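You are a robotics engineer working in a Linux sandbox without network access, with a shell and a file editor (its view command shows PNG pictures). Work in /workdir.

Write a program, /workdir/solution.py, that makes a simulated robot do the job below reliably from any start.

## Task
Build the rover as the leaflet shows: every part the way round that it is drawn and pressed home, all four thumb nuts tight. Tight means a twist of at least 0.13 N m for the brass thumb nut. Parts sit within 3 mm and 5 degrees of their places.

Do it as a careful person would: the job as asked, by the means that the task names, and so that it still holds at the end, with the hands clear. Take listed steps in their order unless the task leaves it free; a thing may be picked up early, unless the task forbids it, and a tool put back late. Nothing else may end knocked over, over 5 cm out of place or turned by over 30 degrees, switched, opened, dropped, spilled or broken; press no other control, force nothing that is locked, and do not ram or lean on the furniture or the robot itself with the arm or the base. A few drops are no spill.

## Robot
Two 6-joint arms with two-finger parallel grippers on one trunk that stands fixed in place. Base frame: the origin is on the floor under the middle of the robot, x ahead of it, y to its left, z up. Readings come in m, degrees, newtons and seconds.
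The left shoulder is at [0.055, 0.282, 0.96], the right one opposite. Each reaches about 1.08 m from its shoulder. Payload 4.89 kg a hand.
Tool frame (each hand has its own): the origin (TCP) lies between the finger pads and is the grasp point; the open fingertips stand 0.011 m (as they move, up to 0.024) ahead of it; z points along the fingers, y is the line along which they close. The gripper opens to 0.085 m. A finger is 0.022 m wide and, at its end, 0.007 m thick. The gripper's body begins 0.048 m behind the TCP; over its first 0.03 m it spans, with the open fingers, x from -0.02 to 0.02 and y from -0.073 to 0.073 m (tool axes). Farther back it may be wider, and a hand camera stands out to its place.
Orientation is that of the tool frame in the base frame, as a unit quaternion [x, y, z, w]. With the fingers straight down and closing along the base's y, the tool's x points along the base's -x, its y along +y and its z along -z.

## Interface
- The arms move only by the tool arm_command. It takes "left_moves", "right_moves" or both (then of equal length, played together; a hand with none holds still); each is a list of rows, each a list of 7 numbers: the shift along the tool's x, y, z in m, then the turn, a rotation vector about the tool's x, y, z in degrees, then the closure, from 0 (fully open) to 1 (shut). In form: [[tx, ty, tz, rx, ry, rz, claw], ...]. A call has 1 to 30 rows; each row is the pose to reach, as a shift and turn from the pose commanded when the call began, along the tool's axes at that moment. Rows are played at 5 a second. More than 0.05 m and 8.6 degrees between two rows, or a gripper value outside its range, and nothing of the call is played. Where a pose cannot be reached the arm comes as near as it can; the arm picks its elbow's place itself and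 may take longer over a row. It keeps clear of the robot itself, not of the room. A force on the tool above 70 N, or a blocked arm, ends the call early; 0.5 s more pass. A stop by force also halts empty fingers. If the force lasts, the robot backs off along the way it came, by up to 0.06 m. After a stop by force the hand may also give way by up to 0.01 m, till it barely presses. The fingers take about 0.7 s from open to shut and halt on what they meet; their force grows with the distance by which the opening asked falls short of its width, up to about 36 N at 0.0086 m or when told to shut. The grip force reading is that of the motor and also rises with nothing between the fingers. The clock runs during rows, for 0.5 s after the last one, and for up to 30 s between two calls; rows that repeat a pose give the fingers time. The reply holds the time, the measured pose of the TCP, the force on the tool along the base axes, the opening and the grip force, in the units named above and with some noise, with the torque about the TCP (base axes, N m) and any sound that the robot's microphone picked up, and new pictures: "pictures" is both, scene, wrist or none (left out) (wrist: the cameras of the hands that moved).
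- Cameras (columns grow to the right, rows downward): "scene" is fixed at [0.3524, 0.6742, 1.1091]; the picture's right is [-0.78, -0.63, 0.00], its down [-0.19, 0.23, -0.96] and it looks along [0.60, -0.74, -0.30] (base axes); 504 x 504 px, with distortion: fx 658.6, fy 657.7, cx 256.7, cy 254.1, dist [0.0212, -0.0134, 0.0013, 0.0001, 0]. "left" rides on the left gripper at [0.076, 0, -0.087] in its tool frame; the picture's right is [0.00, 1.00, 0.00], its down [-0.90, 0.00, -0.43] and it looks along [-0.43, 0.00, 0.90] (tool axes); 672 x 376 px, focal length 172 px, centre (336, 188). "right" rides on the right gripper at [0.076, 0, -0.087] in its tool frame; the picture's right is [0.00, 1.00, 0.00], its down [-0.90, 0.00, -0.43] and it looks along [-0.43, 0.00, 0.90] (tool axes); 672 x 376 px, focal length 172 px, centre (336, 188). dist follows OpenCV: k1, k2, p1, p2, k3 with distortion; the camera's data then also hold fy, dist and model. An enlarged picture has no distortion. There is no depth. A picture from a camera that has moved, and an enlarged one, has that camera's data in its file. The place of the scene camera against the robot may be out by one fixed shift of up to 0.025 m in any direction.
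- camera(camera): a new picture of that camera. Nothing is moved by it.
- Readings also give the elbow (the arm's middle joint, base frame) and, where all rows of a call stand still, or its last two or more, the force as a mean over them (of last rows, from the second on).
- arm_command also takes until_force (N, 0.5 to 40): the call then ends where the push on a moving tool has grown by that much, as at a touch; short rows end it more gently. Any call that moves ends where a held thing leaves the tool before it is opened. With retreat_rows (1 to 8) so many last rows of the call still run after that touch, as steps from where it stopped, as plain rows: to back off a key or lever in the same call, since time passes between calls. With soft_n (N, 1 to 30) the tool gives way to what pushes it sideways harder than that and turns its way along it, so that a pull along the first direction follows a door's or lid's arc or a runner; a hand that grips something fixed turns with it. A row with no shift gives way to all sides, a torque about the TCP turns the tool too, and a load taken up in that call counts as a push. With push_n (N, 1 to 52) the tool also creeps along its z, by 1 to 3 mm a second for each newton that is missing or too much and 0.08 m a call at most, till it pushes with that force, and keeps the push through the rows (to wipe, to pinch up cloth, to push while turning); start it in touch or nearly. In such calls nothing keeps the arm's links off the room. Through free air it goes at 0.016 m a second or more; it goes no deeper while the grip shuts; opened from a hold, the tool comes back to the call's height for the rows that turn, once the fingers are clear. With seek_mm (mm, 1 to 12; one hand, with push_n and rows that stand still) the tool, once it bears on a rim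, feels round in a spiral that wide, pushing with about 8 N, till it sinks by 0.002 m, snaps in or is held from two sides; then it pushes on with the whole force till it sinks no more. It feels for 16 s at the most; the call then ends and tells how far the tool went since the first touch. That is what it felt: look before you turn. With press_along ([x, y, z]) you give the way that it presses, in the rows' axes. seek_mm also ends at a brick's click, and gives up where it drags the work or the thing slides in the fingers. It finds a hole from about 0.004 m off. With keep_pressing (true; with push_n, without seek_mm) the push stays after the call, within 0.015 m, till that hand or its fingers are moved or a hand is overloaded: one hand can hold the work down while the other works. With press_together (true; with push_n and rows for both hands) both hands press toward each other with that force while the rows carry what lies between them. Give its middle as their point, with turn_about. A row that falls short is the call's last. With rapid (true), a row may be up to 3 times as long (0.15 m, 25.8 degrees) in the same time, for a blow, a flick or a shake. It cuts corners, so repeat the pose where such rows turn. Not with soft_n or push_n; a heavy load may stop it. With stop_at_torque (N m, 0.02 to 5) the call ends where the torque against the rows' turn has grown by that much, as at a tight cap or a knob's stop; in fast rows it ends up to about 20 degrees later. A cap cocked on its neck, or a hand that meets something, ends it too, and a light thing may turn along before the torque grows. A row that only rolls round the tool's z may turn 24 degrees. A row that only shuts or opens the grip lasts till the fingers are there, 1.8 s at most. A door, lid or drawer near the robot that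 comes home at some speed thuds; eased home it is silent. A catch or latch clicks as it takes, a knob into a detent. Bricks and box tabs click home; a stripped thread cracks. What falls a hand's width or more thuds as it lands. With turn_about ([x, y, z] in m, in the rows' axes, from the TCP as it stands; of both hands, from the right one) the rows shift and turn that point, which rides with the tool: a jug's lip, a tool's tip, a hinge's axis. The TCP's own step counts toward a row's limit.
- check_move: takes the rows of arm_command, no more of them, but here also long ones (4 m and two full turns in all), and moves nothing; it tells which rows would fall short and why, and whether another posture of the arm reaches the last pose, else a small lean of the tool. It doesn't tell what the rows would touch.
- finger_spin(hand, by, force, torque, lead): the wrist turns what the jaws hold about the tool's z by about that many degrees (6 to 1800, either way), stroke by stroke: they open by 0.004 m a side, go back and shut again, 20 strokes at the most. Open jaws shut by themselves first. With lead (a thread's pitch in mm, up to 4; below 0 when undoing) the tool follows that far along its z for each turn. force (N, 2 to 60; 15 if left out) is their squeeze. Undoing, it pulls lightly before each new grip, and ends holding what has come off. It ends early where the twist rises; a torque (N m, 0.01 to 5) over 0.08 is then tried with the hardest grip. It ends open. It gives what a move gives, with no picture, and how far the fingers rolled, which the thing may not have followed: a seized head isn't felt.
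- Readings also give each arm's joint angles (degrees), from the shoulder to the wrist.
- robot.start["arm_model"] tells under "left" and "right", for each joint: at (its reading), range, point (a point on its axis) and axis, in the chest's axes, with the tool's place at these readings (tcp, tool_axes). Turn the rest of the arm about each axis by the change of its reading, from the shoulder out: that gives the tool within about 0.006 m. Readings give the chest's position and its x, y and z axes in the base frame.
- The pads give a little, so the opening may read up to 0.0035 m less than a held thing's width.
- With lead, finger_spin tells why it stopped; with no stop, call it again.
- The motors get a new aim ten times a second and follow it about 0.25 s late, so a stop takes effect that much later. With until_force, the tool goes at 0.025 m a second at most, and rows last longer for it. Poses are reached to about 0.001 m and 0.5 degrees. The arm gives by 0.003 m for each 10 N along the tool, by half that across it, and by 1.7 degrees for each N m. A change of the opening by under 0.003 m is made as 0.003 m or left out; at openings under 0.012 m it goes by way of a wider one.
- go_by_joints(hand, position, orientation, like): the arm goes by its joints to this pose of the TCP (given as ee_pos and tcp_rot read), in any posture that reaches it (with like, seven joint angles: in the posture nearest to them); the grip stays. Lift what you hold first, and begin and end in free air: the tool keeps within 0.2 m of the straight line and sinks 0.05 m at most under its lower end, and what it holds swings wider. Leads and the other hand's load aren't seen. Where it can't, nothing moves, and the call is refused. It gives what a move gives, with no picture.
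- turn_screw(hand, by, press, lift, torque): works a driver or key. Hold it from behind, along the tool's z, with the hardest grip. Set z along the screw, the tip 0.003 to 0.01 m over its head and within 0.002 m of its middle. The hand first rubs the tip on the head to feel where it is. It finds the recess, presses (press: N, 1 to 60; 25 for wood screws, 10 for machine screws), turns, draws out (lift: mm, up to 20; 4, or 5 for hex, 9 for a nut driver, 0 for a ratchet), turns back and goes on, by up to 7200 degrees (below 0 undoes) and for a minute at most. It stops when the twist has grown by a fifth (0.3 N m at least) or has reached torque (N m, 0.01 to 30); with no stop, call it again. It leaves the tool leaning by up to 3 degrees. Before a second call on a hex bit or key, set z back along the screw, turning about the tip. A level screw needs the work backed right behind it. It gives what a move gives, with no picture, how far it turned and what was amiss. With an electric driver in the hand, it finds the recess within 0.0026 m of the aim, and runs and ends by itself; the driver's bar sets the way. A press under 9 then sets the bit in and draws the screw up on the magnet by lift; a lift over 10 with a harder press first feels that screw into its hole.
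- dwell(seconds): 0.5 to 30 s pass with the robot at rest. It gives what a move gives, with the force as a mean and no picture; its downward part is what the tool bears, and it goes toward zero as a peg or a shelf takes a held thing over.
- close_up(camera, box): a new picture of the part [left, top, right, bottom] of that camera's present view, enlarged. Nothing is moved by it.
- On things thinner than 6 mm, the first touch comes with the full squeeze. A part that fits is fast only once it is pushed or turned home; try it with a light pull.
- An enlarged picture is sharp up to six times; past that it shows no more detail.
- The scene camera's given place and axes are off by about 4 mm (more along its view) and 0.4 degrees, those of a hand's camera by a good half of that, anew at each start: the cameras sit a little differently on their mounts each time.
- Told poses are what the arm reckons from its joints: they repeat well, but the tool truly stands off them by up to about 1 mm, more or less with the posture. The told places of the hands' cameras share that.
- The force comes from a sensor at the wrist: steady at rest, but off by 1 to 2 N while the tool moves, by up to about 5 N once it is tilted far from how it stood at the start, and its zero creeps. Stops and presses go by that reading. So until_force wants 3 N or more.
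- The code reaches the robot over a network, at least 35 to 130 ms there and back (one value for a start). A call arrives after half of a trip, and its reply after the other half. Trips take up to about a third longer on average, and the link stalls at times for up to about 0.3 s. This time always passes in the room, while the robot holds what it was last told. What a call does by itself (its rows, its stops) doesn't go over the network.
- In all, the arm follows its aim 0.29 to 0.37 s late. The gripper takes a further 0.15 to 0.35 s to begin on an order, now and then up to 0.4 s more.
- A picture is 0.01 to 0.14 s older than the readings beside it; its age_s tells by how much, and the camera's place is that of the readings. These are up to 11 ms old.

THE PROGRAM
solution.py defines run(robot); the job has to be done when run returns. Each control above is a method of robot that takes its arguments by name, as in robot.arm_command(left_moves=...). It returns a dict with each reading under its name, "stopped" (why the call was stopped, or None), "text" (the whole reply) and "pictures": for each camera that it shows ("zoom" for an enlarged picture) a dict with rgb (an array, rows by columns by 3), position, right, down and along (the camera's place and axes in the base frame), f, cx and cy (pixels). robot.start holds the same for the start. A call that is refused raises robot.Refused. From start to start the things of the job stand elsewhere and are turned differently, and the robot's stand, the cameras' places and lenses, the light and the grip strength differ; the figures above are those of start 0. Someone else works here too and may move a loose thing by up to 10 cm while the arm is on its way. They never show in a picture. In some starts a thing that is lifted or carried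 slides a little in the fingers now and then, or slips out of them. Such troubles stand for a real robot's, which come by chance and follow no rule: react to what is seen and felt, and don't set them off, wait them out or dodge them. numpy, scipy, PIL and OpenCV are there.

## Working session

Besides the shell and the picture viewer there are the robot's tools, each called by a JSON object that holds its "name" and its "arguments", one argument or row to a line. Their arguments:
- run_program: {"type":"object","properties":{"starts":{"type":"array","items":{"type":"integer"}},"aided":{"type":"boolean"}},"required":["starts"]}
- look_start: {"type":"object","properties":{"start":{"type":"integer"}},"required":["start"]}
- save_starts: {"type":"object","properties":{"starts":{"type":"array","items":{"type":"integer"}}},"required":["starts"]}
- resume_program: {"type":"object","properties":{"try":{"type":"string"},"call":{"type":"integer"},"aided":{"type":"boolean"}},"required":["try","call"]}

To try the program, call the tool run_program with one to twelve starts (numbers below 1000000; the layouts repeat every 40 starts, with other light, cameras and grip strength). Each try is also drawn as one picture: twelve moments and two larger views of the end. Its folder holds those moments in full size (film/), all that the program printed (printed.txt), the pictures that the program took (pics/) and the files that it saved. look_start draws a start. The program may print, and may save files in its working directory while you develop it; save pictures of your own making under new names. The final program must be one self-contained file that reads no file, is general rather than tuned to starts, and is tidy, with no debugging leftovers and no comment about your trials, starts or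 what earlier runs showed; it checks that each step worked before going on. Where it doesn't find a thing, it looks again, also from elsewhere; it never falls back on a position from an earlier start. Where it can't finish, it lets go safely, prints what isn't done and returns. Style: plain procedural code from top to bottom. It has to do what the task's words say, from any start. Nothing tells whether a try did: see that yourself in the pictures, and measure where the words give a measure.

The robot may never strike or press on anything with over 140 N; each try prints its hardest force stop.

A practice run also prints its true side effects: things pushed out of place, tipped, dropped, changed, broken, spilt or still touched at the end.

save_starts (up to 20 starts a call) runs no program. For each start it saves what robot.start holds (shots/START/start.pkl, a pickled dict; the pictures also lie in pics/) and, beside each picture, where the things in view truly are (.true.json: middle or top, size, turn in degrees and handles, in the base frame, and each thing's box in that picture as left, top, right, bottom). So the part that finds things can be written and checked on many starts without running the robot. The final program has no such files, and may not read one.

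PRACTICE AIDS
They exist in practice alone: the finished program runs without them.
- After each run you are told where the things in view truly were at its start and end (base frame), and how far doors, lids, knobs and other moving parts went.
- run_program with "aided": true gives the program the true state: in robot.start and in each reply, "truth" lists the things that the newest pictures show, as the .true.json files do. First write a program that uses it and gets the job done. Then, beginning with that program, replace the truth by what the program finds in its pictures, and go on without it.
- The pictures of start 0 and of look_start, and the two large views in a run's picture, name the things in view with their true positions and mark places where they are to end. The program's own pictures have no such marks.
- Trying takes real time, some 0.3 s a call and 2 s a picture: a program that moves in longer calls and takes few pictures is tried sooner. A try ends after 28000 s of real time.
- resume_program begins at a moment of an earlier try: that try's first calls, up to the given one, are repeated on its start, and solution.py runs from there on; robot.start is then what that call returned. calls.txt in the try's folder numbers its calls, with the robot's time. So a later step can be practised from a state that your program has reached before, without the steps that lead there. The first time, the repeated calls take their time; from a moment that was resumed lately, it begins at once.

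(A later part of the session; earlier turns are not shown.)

```bash
cd /workdir; ls; wc -l src/*.py dev/*.py
```

```text
dev
pics
runs
shots
solution.py
src
start0
tmp
tools_truth.py
   112 src/a_geometry.py
   101 src/b_solids.py
   158 src/c_parts.py
   191 src/d_vision.py
   291 src/e_finding.py
   277 src/f_planning.py
   205 src/g_motion.py
   160 src/h_survey.py
   389 src/i_handling.py
   140 src/j_job.py
    12 dev/build.py
    36 dev/c1.py
    57 dev/core.py
    28 dev/data.py
    15 dev/det.py
    23 dev/e1.py
     4 dev/ed.py
    33 dev/exp0.py
    29 dev/f1.py
     8 dev/f2.py
   106 dev/fit0.py
    28 dev/kin0.py
    20 dev/kv.py
    52 dev/lib0.py
    21 dev/m1.py
    54 dev/m2.py
    15 dev/m3.py
    18 dev/m4.py
    25 dev/m5.py
    26 dev/m6.py
     6 dev/m7.py
    14 dev/m8.py
    19 dev/m9.py
    11 dev/mont.py
    47 dev/mot1.py
    44 dev/p1.py
    25 dev/p2.py
    14 dev/p3.py
    10 dev/p4.py
    12 dev/p5.py
    28 dev/pf2.py
     4 dev/pf3.py
    10 dev/t1.py
    15 dev/t10.py
    15 dev/t2.py
    23 dev/t3.py
    24 dev/t4.py
    22 dev/t5.py
     3 dev/t6.py
    12 dev/t7.py
     8 dev/t8.py
     9 dev/t9.py
     8 dev/tb.py
     5 dev/v1.py
    19 dev/v2.py
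     6 dev/v3.py
    56 dev/wrap.py
     5 dev/x1.py
  3108 total
```

```bash
cd /workdir; cat src/j_job.py
```

```text
# ---------------------------------------------------------------- the job

TRIES = 7


def add_to_rover(kind, seat):
    BUILT.append((kind, seat))
    SHAPES["chassis"] = chassis_shape() + [solid for kind, seat in BUILT for solid in moved(SHAPES[kind], seat)]
    corners_of.cache_clear()
    if kind == "deck":
        LOOKS["chassis"] = ("teal", (0, -8, 48), 55, [Z])


def get_bearings(failures):
    THINGS.clear()
    find_fixtures()
    for hand in HANDS:
        calibrate_camera(hand)
    take_stock()


def clear_away(thing, variety):
    """Takes a part off the building site."""
    examine(thing)
    places = resting_places(thing["kind"], besides(thing), ground_of(besides(thing)))
    move = next_move(thing, places, THINGS, variety=variety) if places else None
    if not move:
        raise Trouble(f"the {thing['kind']} cannot be moved out of the way")
    note("clear away", thing["kind"], ps(move["to"]))  #D
    pick(thing, move)
    put_down(move["hand"], move["to"])


def place_chassis(failures):
    """Makes room to build and sets the chassis there."""
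    chassis = rover()
    examine(chassis)
    sites, costs = building_sites(chassis, THINGS, 1.2 + failures**2)
    move = next_move(chassis, sites, THINGS, costs, failures)
    if not move:
        raise Trouble("there is no room to build")
    note("site", costs[:3], ps(move["to"]), move["cost"], move["width"])  #D
    BENCH["site"] = move["to"]
    for thing in [thing for thing in THINGS if in_the_way(thing, move["to"])]:
        clear_away(thing, failures)
    if abs(move["to"] - chassis["pose"]).max() > 1e-6:
        pick(chassis, move)
        put_down(move["hand"], move["to"])


def lies_in(thing, seat, depth):
    """Whether a part is in a seat already, if not yet home."""
    offs = [inv(rover()["pose"] @ seat) @ twin for twin in twins(thing["kind"], thing["pose"])]
    return any(norm(off[:2, 3]) < 3 * MM and abs(off[2, 3]) < min(depth + 1, 7) * MM and norm(rotvec(off)) < 12 for off in offs)


def taken_seat(kind, seats, depth):
    """The seat, if any, in which an attempt has left a part."""
    point = centre(rover())
    pictures = views_of(nearer_hand(point), point, 0.1, 2, 0.24)
    rover()["pose"] = settle_on("chassis", rover()["pose"], pictures)["pose"]
    for seat in seats:
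        guesses = [rover()["pose"] @ seat @ shift(0, 0, out * MM) for out in (0, 4)]
        best = max((settle_on(kind, guess, behind(pictures, [rover()])) for guess in guesses), key=lambda thing: thing["score"])
        note("in seat?", kind, ps(inv(guesses[0]) @ best["pose"]), "%.2f" % best["score"])  #D
        keep("seat", kind, pictures, best["pose"])  #D
        if best["score"] > 1.2 * SURE[kind] and lies_in(best, seat, depth):
            THINGS[:] = [thing for thing in THINGS if thing["kind"] != kind or norm(centre(thing) - centre(best)) > 0.01]
            return seat
    return None


def add_part(failures, kind, seats, depth):
    """Builds one more part of a kind into the rover, putting it down to take it anew where that is needed."""
    seats = [seat for seat in seats if not any(np.array_equal(seat, taken) for _, taken in BUILT)]
    SOUNDS.clear()
    seat = taken_seat(kind, seats, depth) if failures else None
    if seat is not None:
        secure(nearer_hand(centre(rover())), kind, seat)
        return add_to_rover(kind, seat)
    search(kind)
    thing = of_kind(kind)[failures % len(of_kind(kind))]
    for _ in range(4):
        examine(thing)
        goals = [(seat, twin) for seat in seats[-2:] for twin in twins(kind, rover()["pose"] @ seat)]
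        move = next_move(thing, [goal for _, goal in goals], THINGS, variety=failures)
        if not move:
            break
        note("plan", move["hand"], "%.1f" % move["cost"], move["goal"], "tilts", [round(angle((move[k] @ move["grasp"])[:3, 2], -Z)) for k in ("from", "to")], ps(move["grasp"]))  #D
        pick(thing, move)
        if move["goal"] is not None:
            seat = goals[move["goal"]][0]
            mark("held", hand=move["hand"], goal=inv(rover()["pose"]) @ move["to"], seat=seat, depth=depth)  #D
            fit_part(move["hand"], inv(rover()["pose"]) @ move["to"], seat, depth)
            return add_to_rover(kind, seat)
        put_down(move["hand"], move["to"])
        thing = THINGS[-1]
    raise Trouble(f"there is no way to bring the {kind} to its seat")


def empty_hands():
    for hand in HANDS:
        if HELD[hand]:
            set_aside(hand)


def persist(step, *arguments):
    """Does a step; after a mishap, lays down what is held, looks over the bench and does the step again."""
    for failures in range(TRIES):
        try:
            empty_hands()
            if failures and step is not get_bearings:
                take_stock((0, 0, 0, 0.08, -0.08)[failures % 5])
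            return step(failures, *arguments)
        except Trouble as trouble:
            print("Mishap:", trouble)
            note("TROUBLE", trouble)  #D
            mark("trouble")  #D
    raise Trouble(f"it went wrong {TRIES} times")


def run(robot):
    NOW.update(robot.start, robot=robot, leaflet=ground_of([]))
    NOW["leaflet"] = ground_of(of_kind("leaflet"))  #D
    try:
        persist(get_bearings)
        persist(place_chassis)
        for kind, seats, depth in STEPS:
            while still_loose(kind):
                persist(add_part, kind, seats, depth)
        print("The rover is built.")
    except Trouble as trouble:
        print(f"Stopped, as {trouble}. Not built in:", ", ".join(kind for kind, _, _ in STEPS if still_loose(kind)))
    try:
        empty_hands()
        travel()
    except Trouble as trouble:
        print("The hands are not clear:", trouble)
```

```bash
cd /workdir; cat src/i_handling.py
```

```text
# ---------------------------------------------------------------- picking up and putting down

HOVER = 0.035
PITCH, TIGHT, STROKE = 0.8, 0.19, 165  # the nuts' lead (mm) and torque (N m), and the wrist's roll either way (degrees)


def way_out(pose):
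    """The most upward direction in which the fingers slide off what they hold."""
    return unit(Z - pose[:3, 1] * pose[2, 1])


def raised(pose, height=HOVER):
    return shift(*height * way_out(pose)) @ pose


def loose_width(pose, width, things):
    """How wide the fingers can stand round a width at a pose, among things."""
    ground = ground_of(things)
    return min(85, width + 2 * next((gap for gap in (7, 4.5) if crowding(ground, pose[None], width, gap)[0] < 4), 2.5))


def pick(thing, move):
    """Takes a thing as planned, after a last look from just above it."""
    hand, kind, grasp, width = move["hand"], thing["kind"], move["grasp"], move["width"]
    loose = loose_width(move["from"] @ grasp, width, THINGS)
    CLAW[hand] = closure(loose)
    travel(**{hand: raised(move["from"] @ grasp)})
    pictures = behind([snap(hand, centre(thing), size_of(kind) + 0.01)], neighbours(thing))
    pose = fit(SHAPES[kind], move["from"], pictures, (2.5, 1.5, 1), (1.5, 1.5, 0.4, 0.1, 0.1, 1))
    score = agreement(SHAPES[kind], pose, pictures)
    note("pick", kind, hand, "width", width, loose, "last look", ps(shift(*(pose - move["from"])[:3, 3])), "%.2f" % score)  #D
    keep("pick", kind, pictures, pose)  #D
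    if score < 0.7 * SURE[kind]:
        raise Trouble(f"the {kind} is not where it was")
    goal = pose @ grasp
    feel_along(hand, [raised(goal, 0.022), goal], 6)
    if norm((tool(hand) - goal)[:3, 3]) < 2.5 * MM:
        grip(hand, 0)
    off = inv(tool(hand)) @ goal
    note("gripped", ps(off), opening(hand))  #D
    if not (CLAW[hand] == 1 and -3.5 < opening(hand) - width < 2.5):
        grip(hand, max(loose, min(opening(hand) + 4, 85)))
        glide(hand, raised(tool(hand)))
        raise Trouble(f"the fingers missed the {kind}")
    THINGS[:] = THINGS if kind == "chassis" else besides(thing)
    in_hand = shift(off[0, 3], 0, off[2, 3]) @ turn(Y, rotvec(off)[1]) @ inv(grasp)
    HELD[hand] = {"kind": kind, "pose": in_hand, "expected": in_hand, "width": opening(hand), "from": pose}
    glide(hand, shift(0, 0, HOVER) @ tool(hand), 0.012)


def held_pose(hand):
    return tool(hand) @ HELD[hand]["pose"]


def check_hold(hand, others=()):
    """Looks how the part sits in the fingers, and whether it has slid in them."""
    load, grasp = HELD[hand], tool(hand)
    kind = load["kind"]
    solids = [{**solid, "colour": solid["colour"].replace("white", "steel")} for solid in SHAPES[kind]]  # the hand shades it
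    pictures = behind([snap(hand, apply(held_pose(hand), middle_of(kind)), 0.8 * size_of(kind) + 0.008)], others)
    pose = fit(solids, grasp @ load["expected"], pictures, (3, 2, 1.2, 0.7), (0.5, 1.5, 0.2, 0.4, 0.8, 0.4), grasp)
    score = agreement(solids, pose, pictures)
    starts = [shift(0, 0, drop) @ grasp @ turn(Y, tip) @ load["expected"] for drop in (0, -0.004, -0.008) for tip in (0, -12, 12)]
    slid = [fit(solids, start, pictures, (5, 3, 1.5, 1), (4, 1.5, 4, 0.4, 12, 0.4), grasp) for start in starts]
    slid_score, slid_pose = max(((agreement(solids, other, pictures), other) for other in slid), key=lambda entry: entry[0])
    note("hold", kind, ps(hand_change(grasp, pose, load)), "%.2f" % score, "slid", ps(hand_change(grasp, slid_pose, load)), "%.2f" % slid_score)  #D
    keep("hold", kind, pictures, pose, prior=grasp @ load["expected"], slid=slid_pose, tool=grasp)  #D
    has_slid = slid_score > 1.1 * score + 0.02
    if has_slid:
        pose, score, load["expected"] = slid_pose, slid_score, inv(grasp) @ slid_pose
    if score < 0.7 * SURE[kind]:
        raise Trouble(f"the {kind} has turned in the fingers")
    load["pose"] = inv(grasp) @ pose
    return has_slid


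def release(hand):
    """Opens the fingers and lifts them off; returns the thing as it was left."""
    thing = {"kind": HELD[hand]["kind"], "pose": held_pose(hand), "score": 1.0}
    HELD[hand] = None
    others = besides(rover()) if thing["kind"] == "chassis" else THINGS
    grip(hand, loose_width(tool(hand), round(opening(hand)), others + [thing]))
    glide(hand, raised(tool(hand), 0.045), 0.012)
    return thing


def lower(hand, goal):
    """Lowers the held part onto a place and leaves it there."""
    target = goal @ inv(HELD[hand]["pose"])
    feel_along(hand, [raised(target, height) for height in (0.018, 0.003, 0.0015, 0, -0.0015)], 8)
    note("put down", ps(shift(*(held_pose(hand) - goal)[:3, 3])))  #D
    thing = release(hand)
    if thing["kind"] == "chassis":
        rover().update(thing)
    else:
        THINGS.append(thing)


def put_down(hand, goal):
    travel(**{hand: raised(goal @ inv(HELD[hand]["pose"]), 0.025)})
    check_hold(hand)
    lower(hand, goal)


def set_aside(hand):
    """Lays the held part down, the way up that it is, wherever there is room."""
    load, ground = HELD[hand], ground_of(THINGS)
    goals = np.array(way_stations(load["kind"], THINGS, ground, [held_pose(hand)]) + [load["from"]])
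    tools = goals @ inv(load["pose"])
    costs = strain(ground, hand, tools) + np.minimum(crowding(ground, tools, round(load["width"])), 10)
    best = np.argmin(np.minimum(costs, 100) + norm(goals[:, :3, 3] - load["from"][:3, 3]) * 3)
    travel(**{hand: raised(tools[best], 0.04)})
    lower(hand, goals[best])


# ---------------------------------------------------------------- fitting parts into the rover


def find_rover(hand, seat, others=()):
    """Puts the rover's pose right by a look at one of its seats from where the hand is."""
    others = [{"kind": HELD[hand]["kind"], "pose": held_pose(hand)}] if HELD[hand] else others
    last = placed(rover()["pose"], [*rover()["pose"][:2, 3], TABLE])
    pictures = behind([snap(hand, apply(last, seat[:3, 3]), 0.06)], others)
    found = []
    for x, y in ((0, 0), (3, 0), (-3, 0), (0, 4), (0, -4), (9, 0), (-9, 0), (15, 0), (-15, 0)):
        if len(found) < 3 or max(score for score, _ in found) < 0.45:
            pose = fit(SHAPES["chassis"], last @ shift(x * MM, y * MM), pictures, (6, 3, 1.5, 1), (5, 5, 0.4, 0.15, 0.15, 3))
            found.append((agreement(SHAPES["chassis"], pose, pictures), pose))
    score, pose = max(found, key=lambda entry: entry[0])
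    note("rover", ps(pose), "%.2f" % score)  #D
    keep("rover", "chassis", pictures, pose, prior=rover()["pose"], others=list(others))  #D
    if score < 0.2:
        raise Trouble("the rover is not where it was")
    rover()["pose"] = placed(turn(Z, heading(pose[:3, 0])), pose[:3, 3])


def short_of(hand, goal, seat):
    """Where the held part is from its goal, along the seat's axes in mm."""
    return (rover()["pose"] @ seat)[:3, :3].T @ (held_pose(hand) - rover()["pose"] @ goal)[:3, 3] / MM


def press(hand, way, force, rows=6, **options):
    """Pushes against a direction with a force."""
    return act(hand, [STILL] * rows, push_n=force, press_along=(-way @ tool(hand)[:3, :3]).tolist(), **options)


def line_up(hand, goal, seat, gap):
    """The tool's pose that has the held part so far out of its seat."""
    return rover()["pose"] @ shift(*gap * seat[:3, 2]) @ goal @ inv(HELD[hand]["pose"])


def aim(hand, goal, seat):
    """Looks at the held part and at its seat, and sees that the hand can still bring them together."""
    slid = check_hold(hand, [rover()])
    find_rover(hand, seat)
    ground, last = ground_of(THINGS), line_up(hand, goal, seat, 0.003)[None]
    if slid and strain(ground, hand, last, 1.0)[0] + crowding(ground, last, round(HELD[hand]["width"]), 0)[0] == np.inf:
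        raise Trouble(f"the {HELD[hand]['kind']} cannot be put in as it is held")


def bring_to(hand, goal, seat, gap):
    """Carries the held part to a gap before its seat, looking at the rover before it comes near."""
    top = apply(rover()["pose"], corners_of("chassis"))[:, 2].max()
    low = line_up(hand, goal, seat, gap)
    height = max(0.005, top + 0.008 - foot(HELD[hand]["kind"], low @ HELD[hand]["pose"]))
    travel(**{hand: shift(0, 0, height) @ low})
    aim(hand, goal, seat)
    low = line_up(hand, goal, seat, gap)
    over = placed(low, [*low[:2, 3], tool(hand)[2, 3]])
    play({hand: sweep(hand, tool(hand), over, 0.01, 3) + sweep(hand, over, low, 0.015)})
    if height > 0.015 or angle(over[:3, 2], tool(hand)[:3, 2]) > 3:
        aim(hand, goal, seat)
    note("lined up", short_of(hand, goal, seat))  #D


def slide_in(hand, goal, seat, depth):
    """Feels the held part into its seat, as far as it goes lightly."""
    kind, gap = HELD[hand]["kind"], (depth + 5) * MM
    bring_to(hand, goal, seat, gap)
    for _ in range(2):
        way = (rover()["pose"] @ seat)[:3, 2]
        feel_along(hand, [line_up(hand, goal, seat, out) for out in np.linspace(gap - 0.002, max(-0.5 * MM, gap - 0.016), 5)], 12)
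        if kind == "wheel":
            find_rover(hand, seat)
        note("went in", short_of(hand, goal, seat), NOW[hand + "_wrist_force"])  #D
        if short_of(hand, goal, seat)[2] > depth - 2.5 and kind != "wheel":
            press(hand, way, 10, seek_mm=3)
            note("sought", short_of(hand, goal, seat), NOW[hand + "_wrist_force"])  #D
        left = short_of(hand, goal, seat)[2]
        if left <= depth - 2.5:
            if left > 5 and kind != "wheel":
                feel_along(hand, [shift(*-way * (left + 0.5) * MM) @ tool(hand)], 12)
            return way
        glide(hand, line_up(hand, goal, seat, gap))
        aim(hand, goal, seat)
    raise Trouble(f"the {kind} did not go in")


def easiest(poses, width):
    """The hand and the pose, among these in the rover's frame, that are the least awkward."""
    tools, ground = rover()["pose"] @ np.array(poses), ground_of(THINGS)
    room = crowding(ground, shift(0, 0, 0.006) @ tools, width, 0)
    costs = [strain(ground, hand, tools) + np.minimum(room, 20) + norm((tool(hand) - tools[0])[:3, 3]) * 3 for hand in HANDS]
    rolls = [abs(posture(hand, tools)["roll"] - roll(hand)) / 200 for hand in HANDS]
    hand, index = np.unravel_index(np.argmin(np.add(costs, rolls)), (2, len(poses)))
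    note("easiest", HANDS[hand], room[index], costs[hand][index])  #D
    return HANDS[hand], poses[index]


def fingertips_at(points):
    """Tool poses in the rover's frame that put the fingertips on one point or two (mm), and their opening."""
    first, last = np.array(points[0], float), np.array(points[-1], float)
    width = max(0, round(norm(first - last) - 7))
    poses = [swing(Y, first - last) @ tool_down(yaw) for yaw in (0, 180)] if width else [tool_down(yaw) for yaw in range(0, 360, 30)]
    return [shift(*(first + last) / 2 * MM) @ pose @ shift(0, 0, -fingertip(width) * MM) for pose in poses], width


def press_and_ease(hand, way, force):
    press(hand, way, force, 8)
    note("pressed at", ps(inv(rover()["pose"]) @ tool(hand)))  #D
    press(hand, way, 2, 4)


def push_home(points, lead):
    """Presses on the rover with the fingertips; a second point, met so much later (mm), keeps it from tipping."""
    poses, width = fingertips_at([points[0] - lead * Z, points[1]] if points[1:] else points)
    hand, pose = easiest(poses, width)
    pose = rover()["pose"] @ pose
    CLAW[hand] = closure(width)
    travel(**{hand: shift(0, 0, 0.012 + lead * MM) @ pose})
    feel_along(hand, [shift(0, 0, 0.003) @ pose], 8)
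    press(hand, Z, 52 if width else 41 + lead, 10)
    note("pushed", ps(placed(tool(hand) @ inv(pose), (tool(hand) - pose)[:3, 3])))  #D
    glide(hand, shift(0, 0, 0.06) @ tool(hand))
    return hand


def pinch_home(seat):
    """Squeezes a wheel onto its motor, with one finger on the hub and one behind the motor."""
    side = np.sign(seat[0, 3])
    poses = np.array([shift(side * 0.056, -0.006, (24.5 + fingertip(45)) * MM) @ tool_down(yaw) for yaw in (-90, 90)])
    hand, pose = easiest(poses, 56)
    CLAW[hand] = closure(57)
    travel(**{hand: shift(0, 0, 0.045) @ rover()["pose"] @ pose})
    find_rover(hand, seat)
    feel_along(hand, [shift(0, 0, height) @ rover()["pose"] @ pose for height in (0.036, 0)], 8)
    note("pinch at", ps(inv(rover()["pose"] @ pose) @ tool(hand)))  #D
    if norm((tool(hand) - rover()["pose"] @ pose)[:3, 3]) < 4 * MM:
        grip(hand, 0)
    note("pinched", opening(hand), NOW[hand + "_gripper_force"])  #D
    grip(hand, 57)
    glide(hand, shift(0, 0, 0.05) @ tool(hand), 0.012)
    return hand


def spin(hand, width, to, about=STILL, **options):
    """Sets the fingers to a width, then rolls the wrist to an angle about a nut's axis, following the thread."""
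    CLAW[hand], axis = closure(width), about[:3, 2]
    angles = np.linspace(0, to - roll(hand), int(abs(to - roll(hand)) / 24) + 2)
    steps = [[*(axis * PITCH * MM * a / 360).tolist(), *(axis * a).tolist(), CLAW[hand]] for a in angles]
    return ask("arm_command", pictures="none", rapid=True, turn_about=about[:3, 3].tolist(), **{hand + "_moves": steps}, **options)


def wound_back(hand, pose):
    """The turn about the vertical after which a tool at a pose has a full stroke before it."""
    return turn(Z, posture(hand, pose)["roll"] + STROKE)


def screw_on(hand, goal, seat):
    """Sets the held nut on its post and starts it on the thread."""
    goal = goal @ wound_back(hand, line_up(hand, goal, seat, 0))
    bring_to(hand, goal, seat, 0.01)
    feel_along(hand, [line_up(hand, goal, seat, out * MM) for out in (8, 6, 4, 2, 0.5)], 6)
    note("nut on", short_of(hand, goal, seat), NOW[hand + "_wrist_force"], ps(HELD[hand]["pose"]))  #D
    if short_of(hand, goal, seat)[2] > 7:
        raise Trouble("the nut did not go onto its post")
    spin(hand, 0, STROKE, HELD[hand]["pose"] @ DOWN, stop_at_torque=0.15)
    note("nut started", short_of(hand, goal, seat), NOW[hand + "_wrist_force"])  #D


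def steadying(seat):
    """The hand that holds the rover down while a nut is turned, and its pose, well clear of the turning hand."""
    ground, post = ground_of(THINGS), apply(rover()["pose"], seat[:3, 3])
    spots = apply(rover()["pose"], np.array([[x, y, 48] for x in (-26, 26) for y in (-48, 17)]) * MM)
    leans = [tool_down(yaw, lean, toward) for yaw in range(0, 360, 30) for lean in (20, 32, 44) for toward in range(0, 360, 30)]
    tools = np.array([placed(lean, spot) @ shift(0, 0, -fingertip(0) * MM) for spot in spots for lean in leans])
    points = (apply(tools, np.vstack(gripper_points(0, 0))[::3]) - post) / MM
    room = (norm(points[..., :2]) - np.interp(points[..., 2], [30, 45, 90, 100], [28, 50, 68, 102])).min(1)
    costs = np.where(room > 15, 100 / np.maximum(room, 1), np.inf) + (angle(tools[:, :3, 2], -Z) / 40) ** 2
    costs[costs < np.inf] += crowding(ground, shift(0, 0, 0.012) @ tools[costs < np.inf], 0, 0)
    turning = shift(*post + 0.028 * Z) @ DOWN
    totals = []
    for hand in HANDS:
        joints, others = posture(hand, tools)["joints"], posture(OTHER[hand], turning)["joints"]
        apart = SIDE[hand] * (joints[..., 1, None] - others[:, 1])
        both = strain(ground, hand, tools) + strain(ground, OTHER[hand], turning[None])
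        totals.append(costs + both + np.maximum(0.2 - apart.min((1, 2)), 0) / 0.02)
    hand, index = np.unravel_index(np.argmin(totals), np.shape(totals))
    note("steadying", HANDS[hand], "room %.0f" % room[index], "tilt %.0f" % angle(tools[index, :3, 2], -Z), np.min(totals, 1))  #D
    if totals[hand][index] == np.inf:
        raise Trouble("the rover cannot be held down")
    return HANDS[hand], tools[index]


def tighten(seat):
    """Turns a nut till it stops two strokes in a row, while the other hand holds the rover down."""
    helper, pose = steadying(seat)
    hand = OTHER[helper]
    CLAW.update({helper: 1.0, hand: closure(32)})
    travel(**{helper: shift(0, 0, 0.02) @ pose})
    feel_along(helper, [shift(0, 0, -0.002) @ pose], 5)
    press(helper, Z, 14, keep_pressing=True)
    note("holding", ps(placed(tool(helper) @ inv(pose), (tool(helper) - pose)[:3, 3])))  #D
    grasp = shift(0, 0, (fingertip(20) + 4.5) * MM) @ DOWN
    grasp = seat @ wound_back(hand, rover()["pose"] @ seat @ grasp) @ grasp
    travel(**{hand: shift(0, 0, 0.03) @ rover()["pose"] @ grasp, helper: None})
    find_rover(hand, seat, [{"kind": "nut", "pose": rover()["pose"] @ seat}])
    feel_along(hand, [shift(0, 0, height) @ rover()["pose"] @ grasp for height in (0.02, 0)], 6)
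    note("at nut", ps(inv(rover()["pose"] @ grasp) @ tool(hand)))  #D
    stops = 0
    for _ in range(11):
        begun = roll(hand)
        stops = stops + 1 if spin(hand, 0, min(begun + 70 if stops else STROKE, STROKE), stop_at_torque=TIGHT) else 0
        note("stroke", ps(tool(hand)), round(begun), round(roll(hand)), NOW[hand + "_gripper_force"], NOW[helper + "_wrist_force"])  #D
        if stops == 2 or opening(hand) < 17:
            break
        spin(hand, 29, min(roll(hand), STROKE - 70) if stops else -STROKE)
    grip(hand, 30)
    glide(hand, shift(0, 0, 0.045) @ tool(hand), 0.012)
    glide(helper, shift(0, 0, 0.03) @ tool(helper), 0.012)
    travel(**{hand: None})
    if stops < 2:
        raise Trouble("the nut did not get tight")
    return hand


def check_seated(hand, kind, seat):
    """Looks whether a part sits in its seat."""
    find_rover(hand, seat, [{"kind": kind, "pose": rover()["pose"] @ seat}])
    home = rover()["pose"] @ seat
    pictures = behind([snap(hand, apply(home, middle_of(kind)), size_of(kind))], [rover()])
    pose = fit(SHAPES[kind], home, pictures, (3, 1.5, 1), (0.4, 0.4, 3, 2, 2, 0.5), home)
    score, off = agreement(SHAPES[kind], pose, pictures), inv(home) @ pose
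    note("seated", ps(off), "%.2f" % score, SOUNDS)  #D
    keep("seated", kind, pictures, pose, prior=home)  #D
    if SOUNDS[-1:] != ["snap"] and (score < 0.7 * SURE[kind] or off[2, 3] > 2.5 * MM):
        raise Trouble(f"the {kind} is not home")


# Where fingertips press a part home (mm, in the rover's frame).
PUSH_POINTS = {
    "battery": [(0, -26, 34)],
    "bumper": [(0, 72, 36), (0, -20, 34)],
    "red motor": [(36, -18, 39.5)],
    "blue motor": [(-36, -18, 39.5)],
    "board": [(0, -8, 61.5)],
    "sensor": [(0, 58, 80), (0, -34, 70.6)],
    "lamp": [(0, -72, 75.6)],
}


def secure(hand, kind, seat):
    """Presses a part that is in its seat home, till its catch is heard to take."""
    if kind == "nut":
        find_rover(hand, seat, [{"kind": kind, "pose": rover()["pose"] @ seat}])
        hand = tighten(seat)
    for lead in (4, 7, 10):
        if SOUNDS[-1:] != ["snap"] and kind == "wheel":
            hand = pinch_home(seat)
        elif SOUNDS[-1:] != ["snap"] and kind in PUSH_POINTS and kind != "battery":
            hand = push_home(PUSH_POINTS[kind], lead)
    check_seated(hand, kind, seat)


def fit_part(hand, goal, seat, depth):
    """Puts the held part into its seat."""
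    kind = HELD[hand]["kind"]
    SOUNDS.clear()
    if kind == "nut":
        screw_on(hand, goal, seat)
    else:
        way = slide_in(hand, goal, seat, depth)
        if kind in PUSH_POINTS and len(PUSH_POINTS[kind]) == 1:
            press_and_ease(hand, way, 35)
        note("pressed", short_of(hand, goal, seat), NOW[hand + "_wrist_force"])  #D
    release(hand)
    secure(hand, kind, seat)
```

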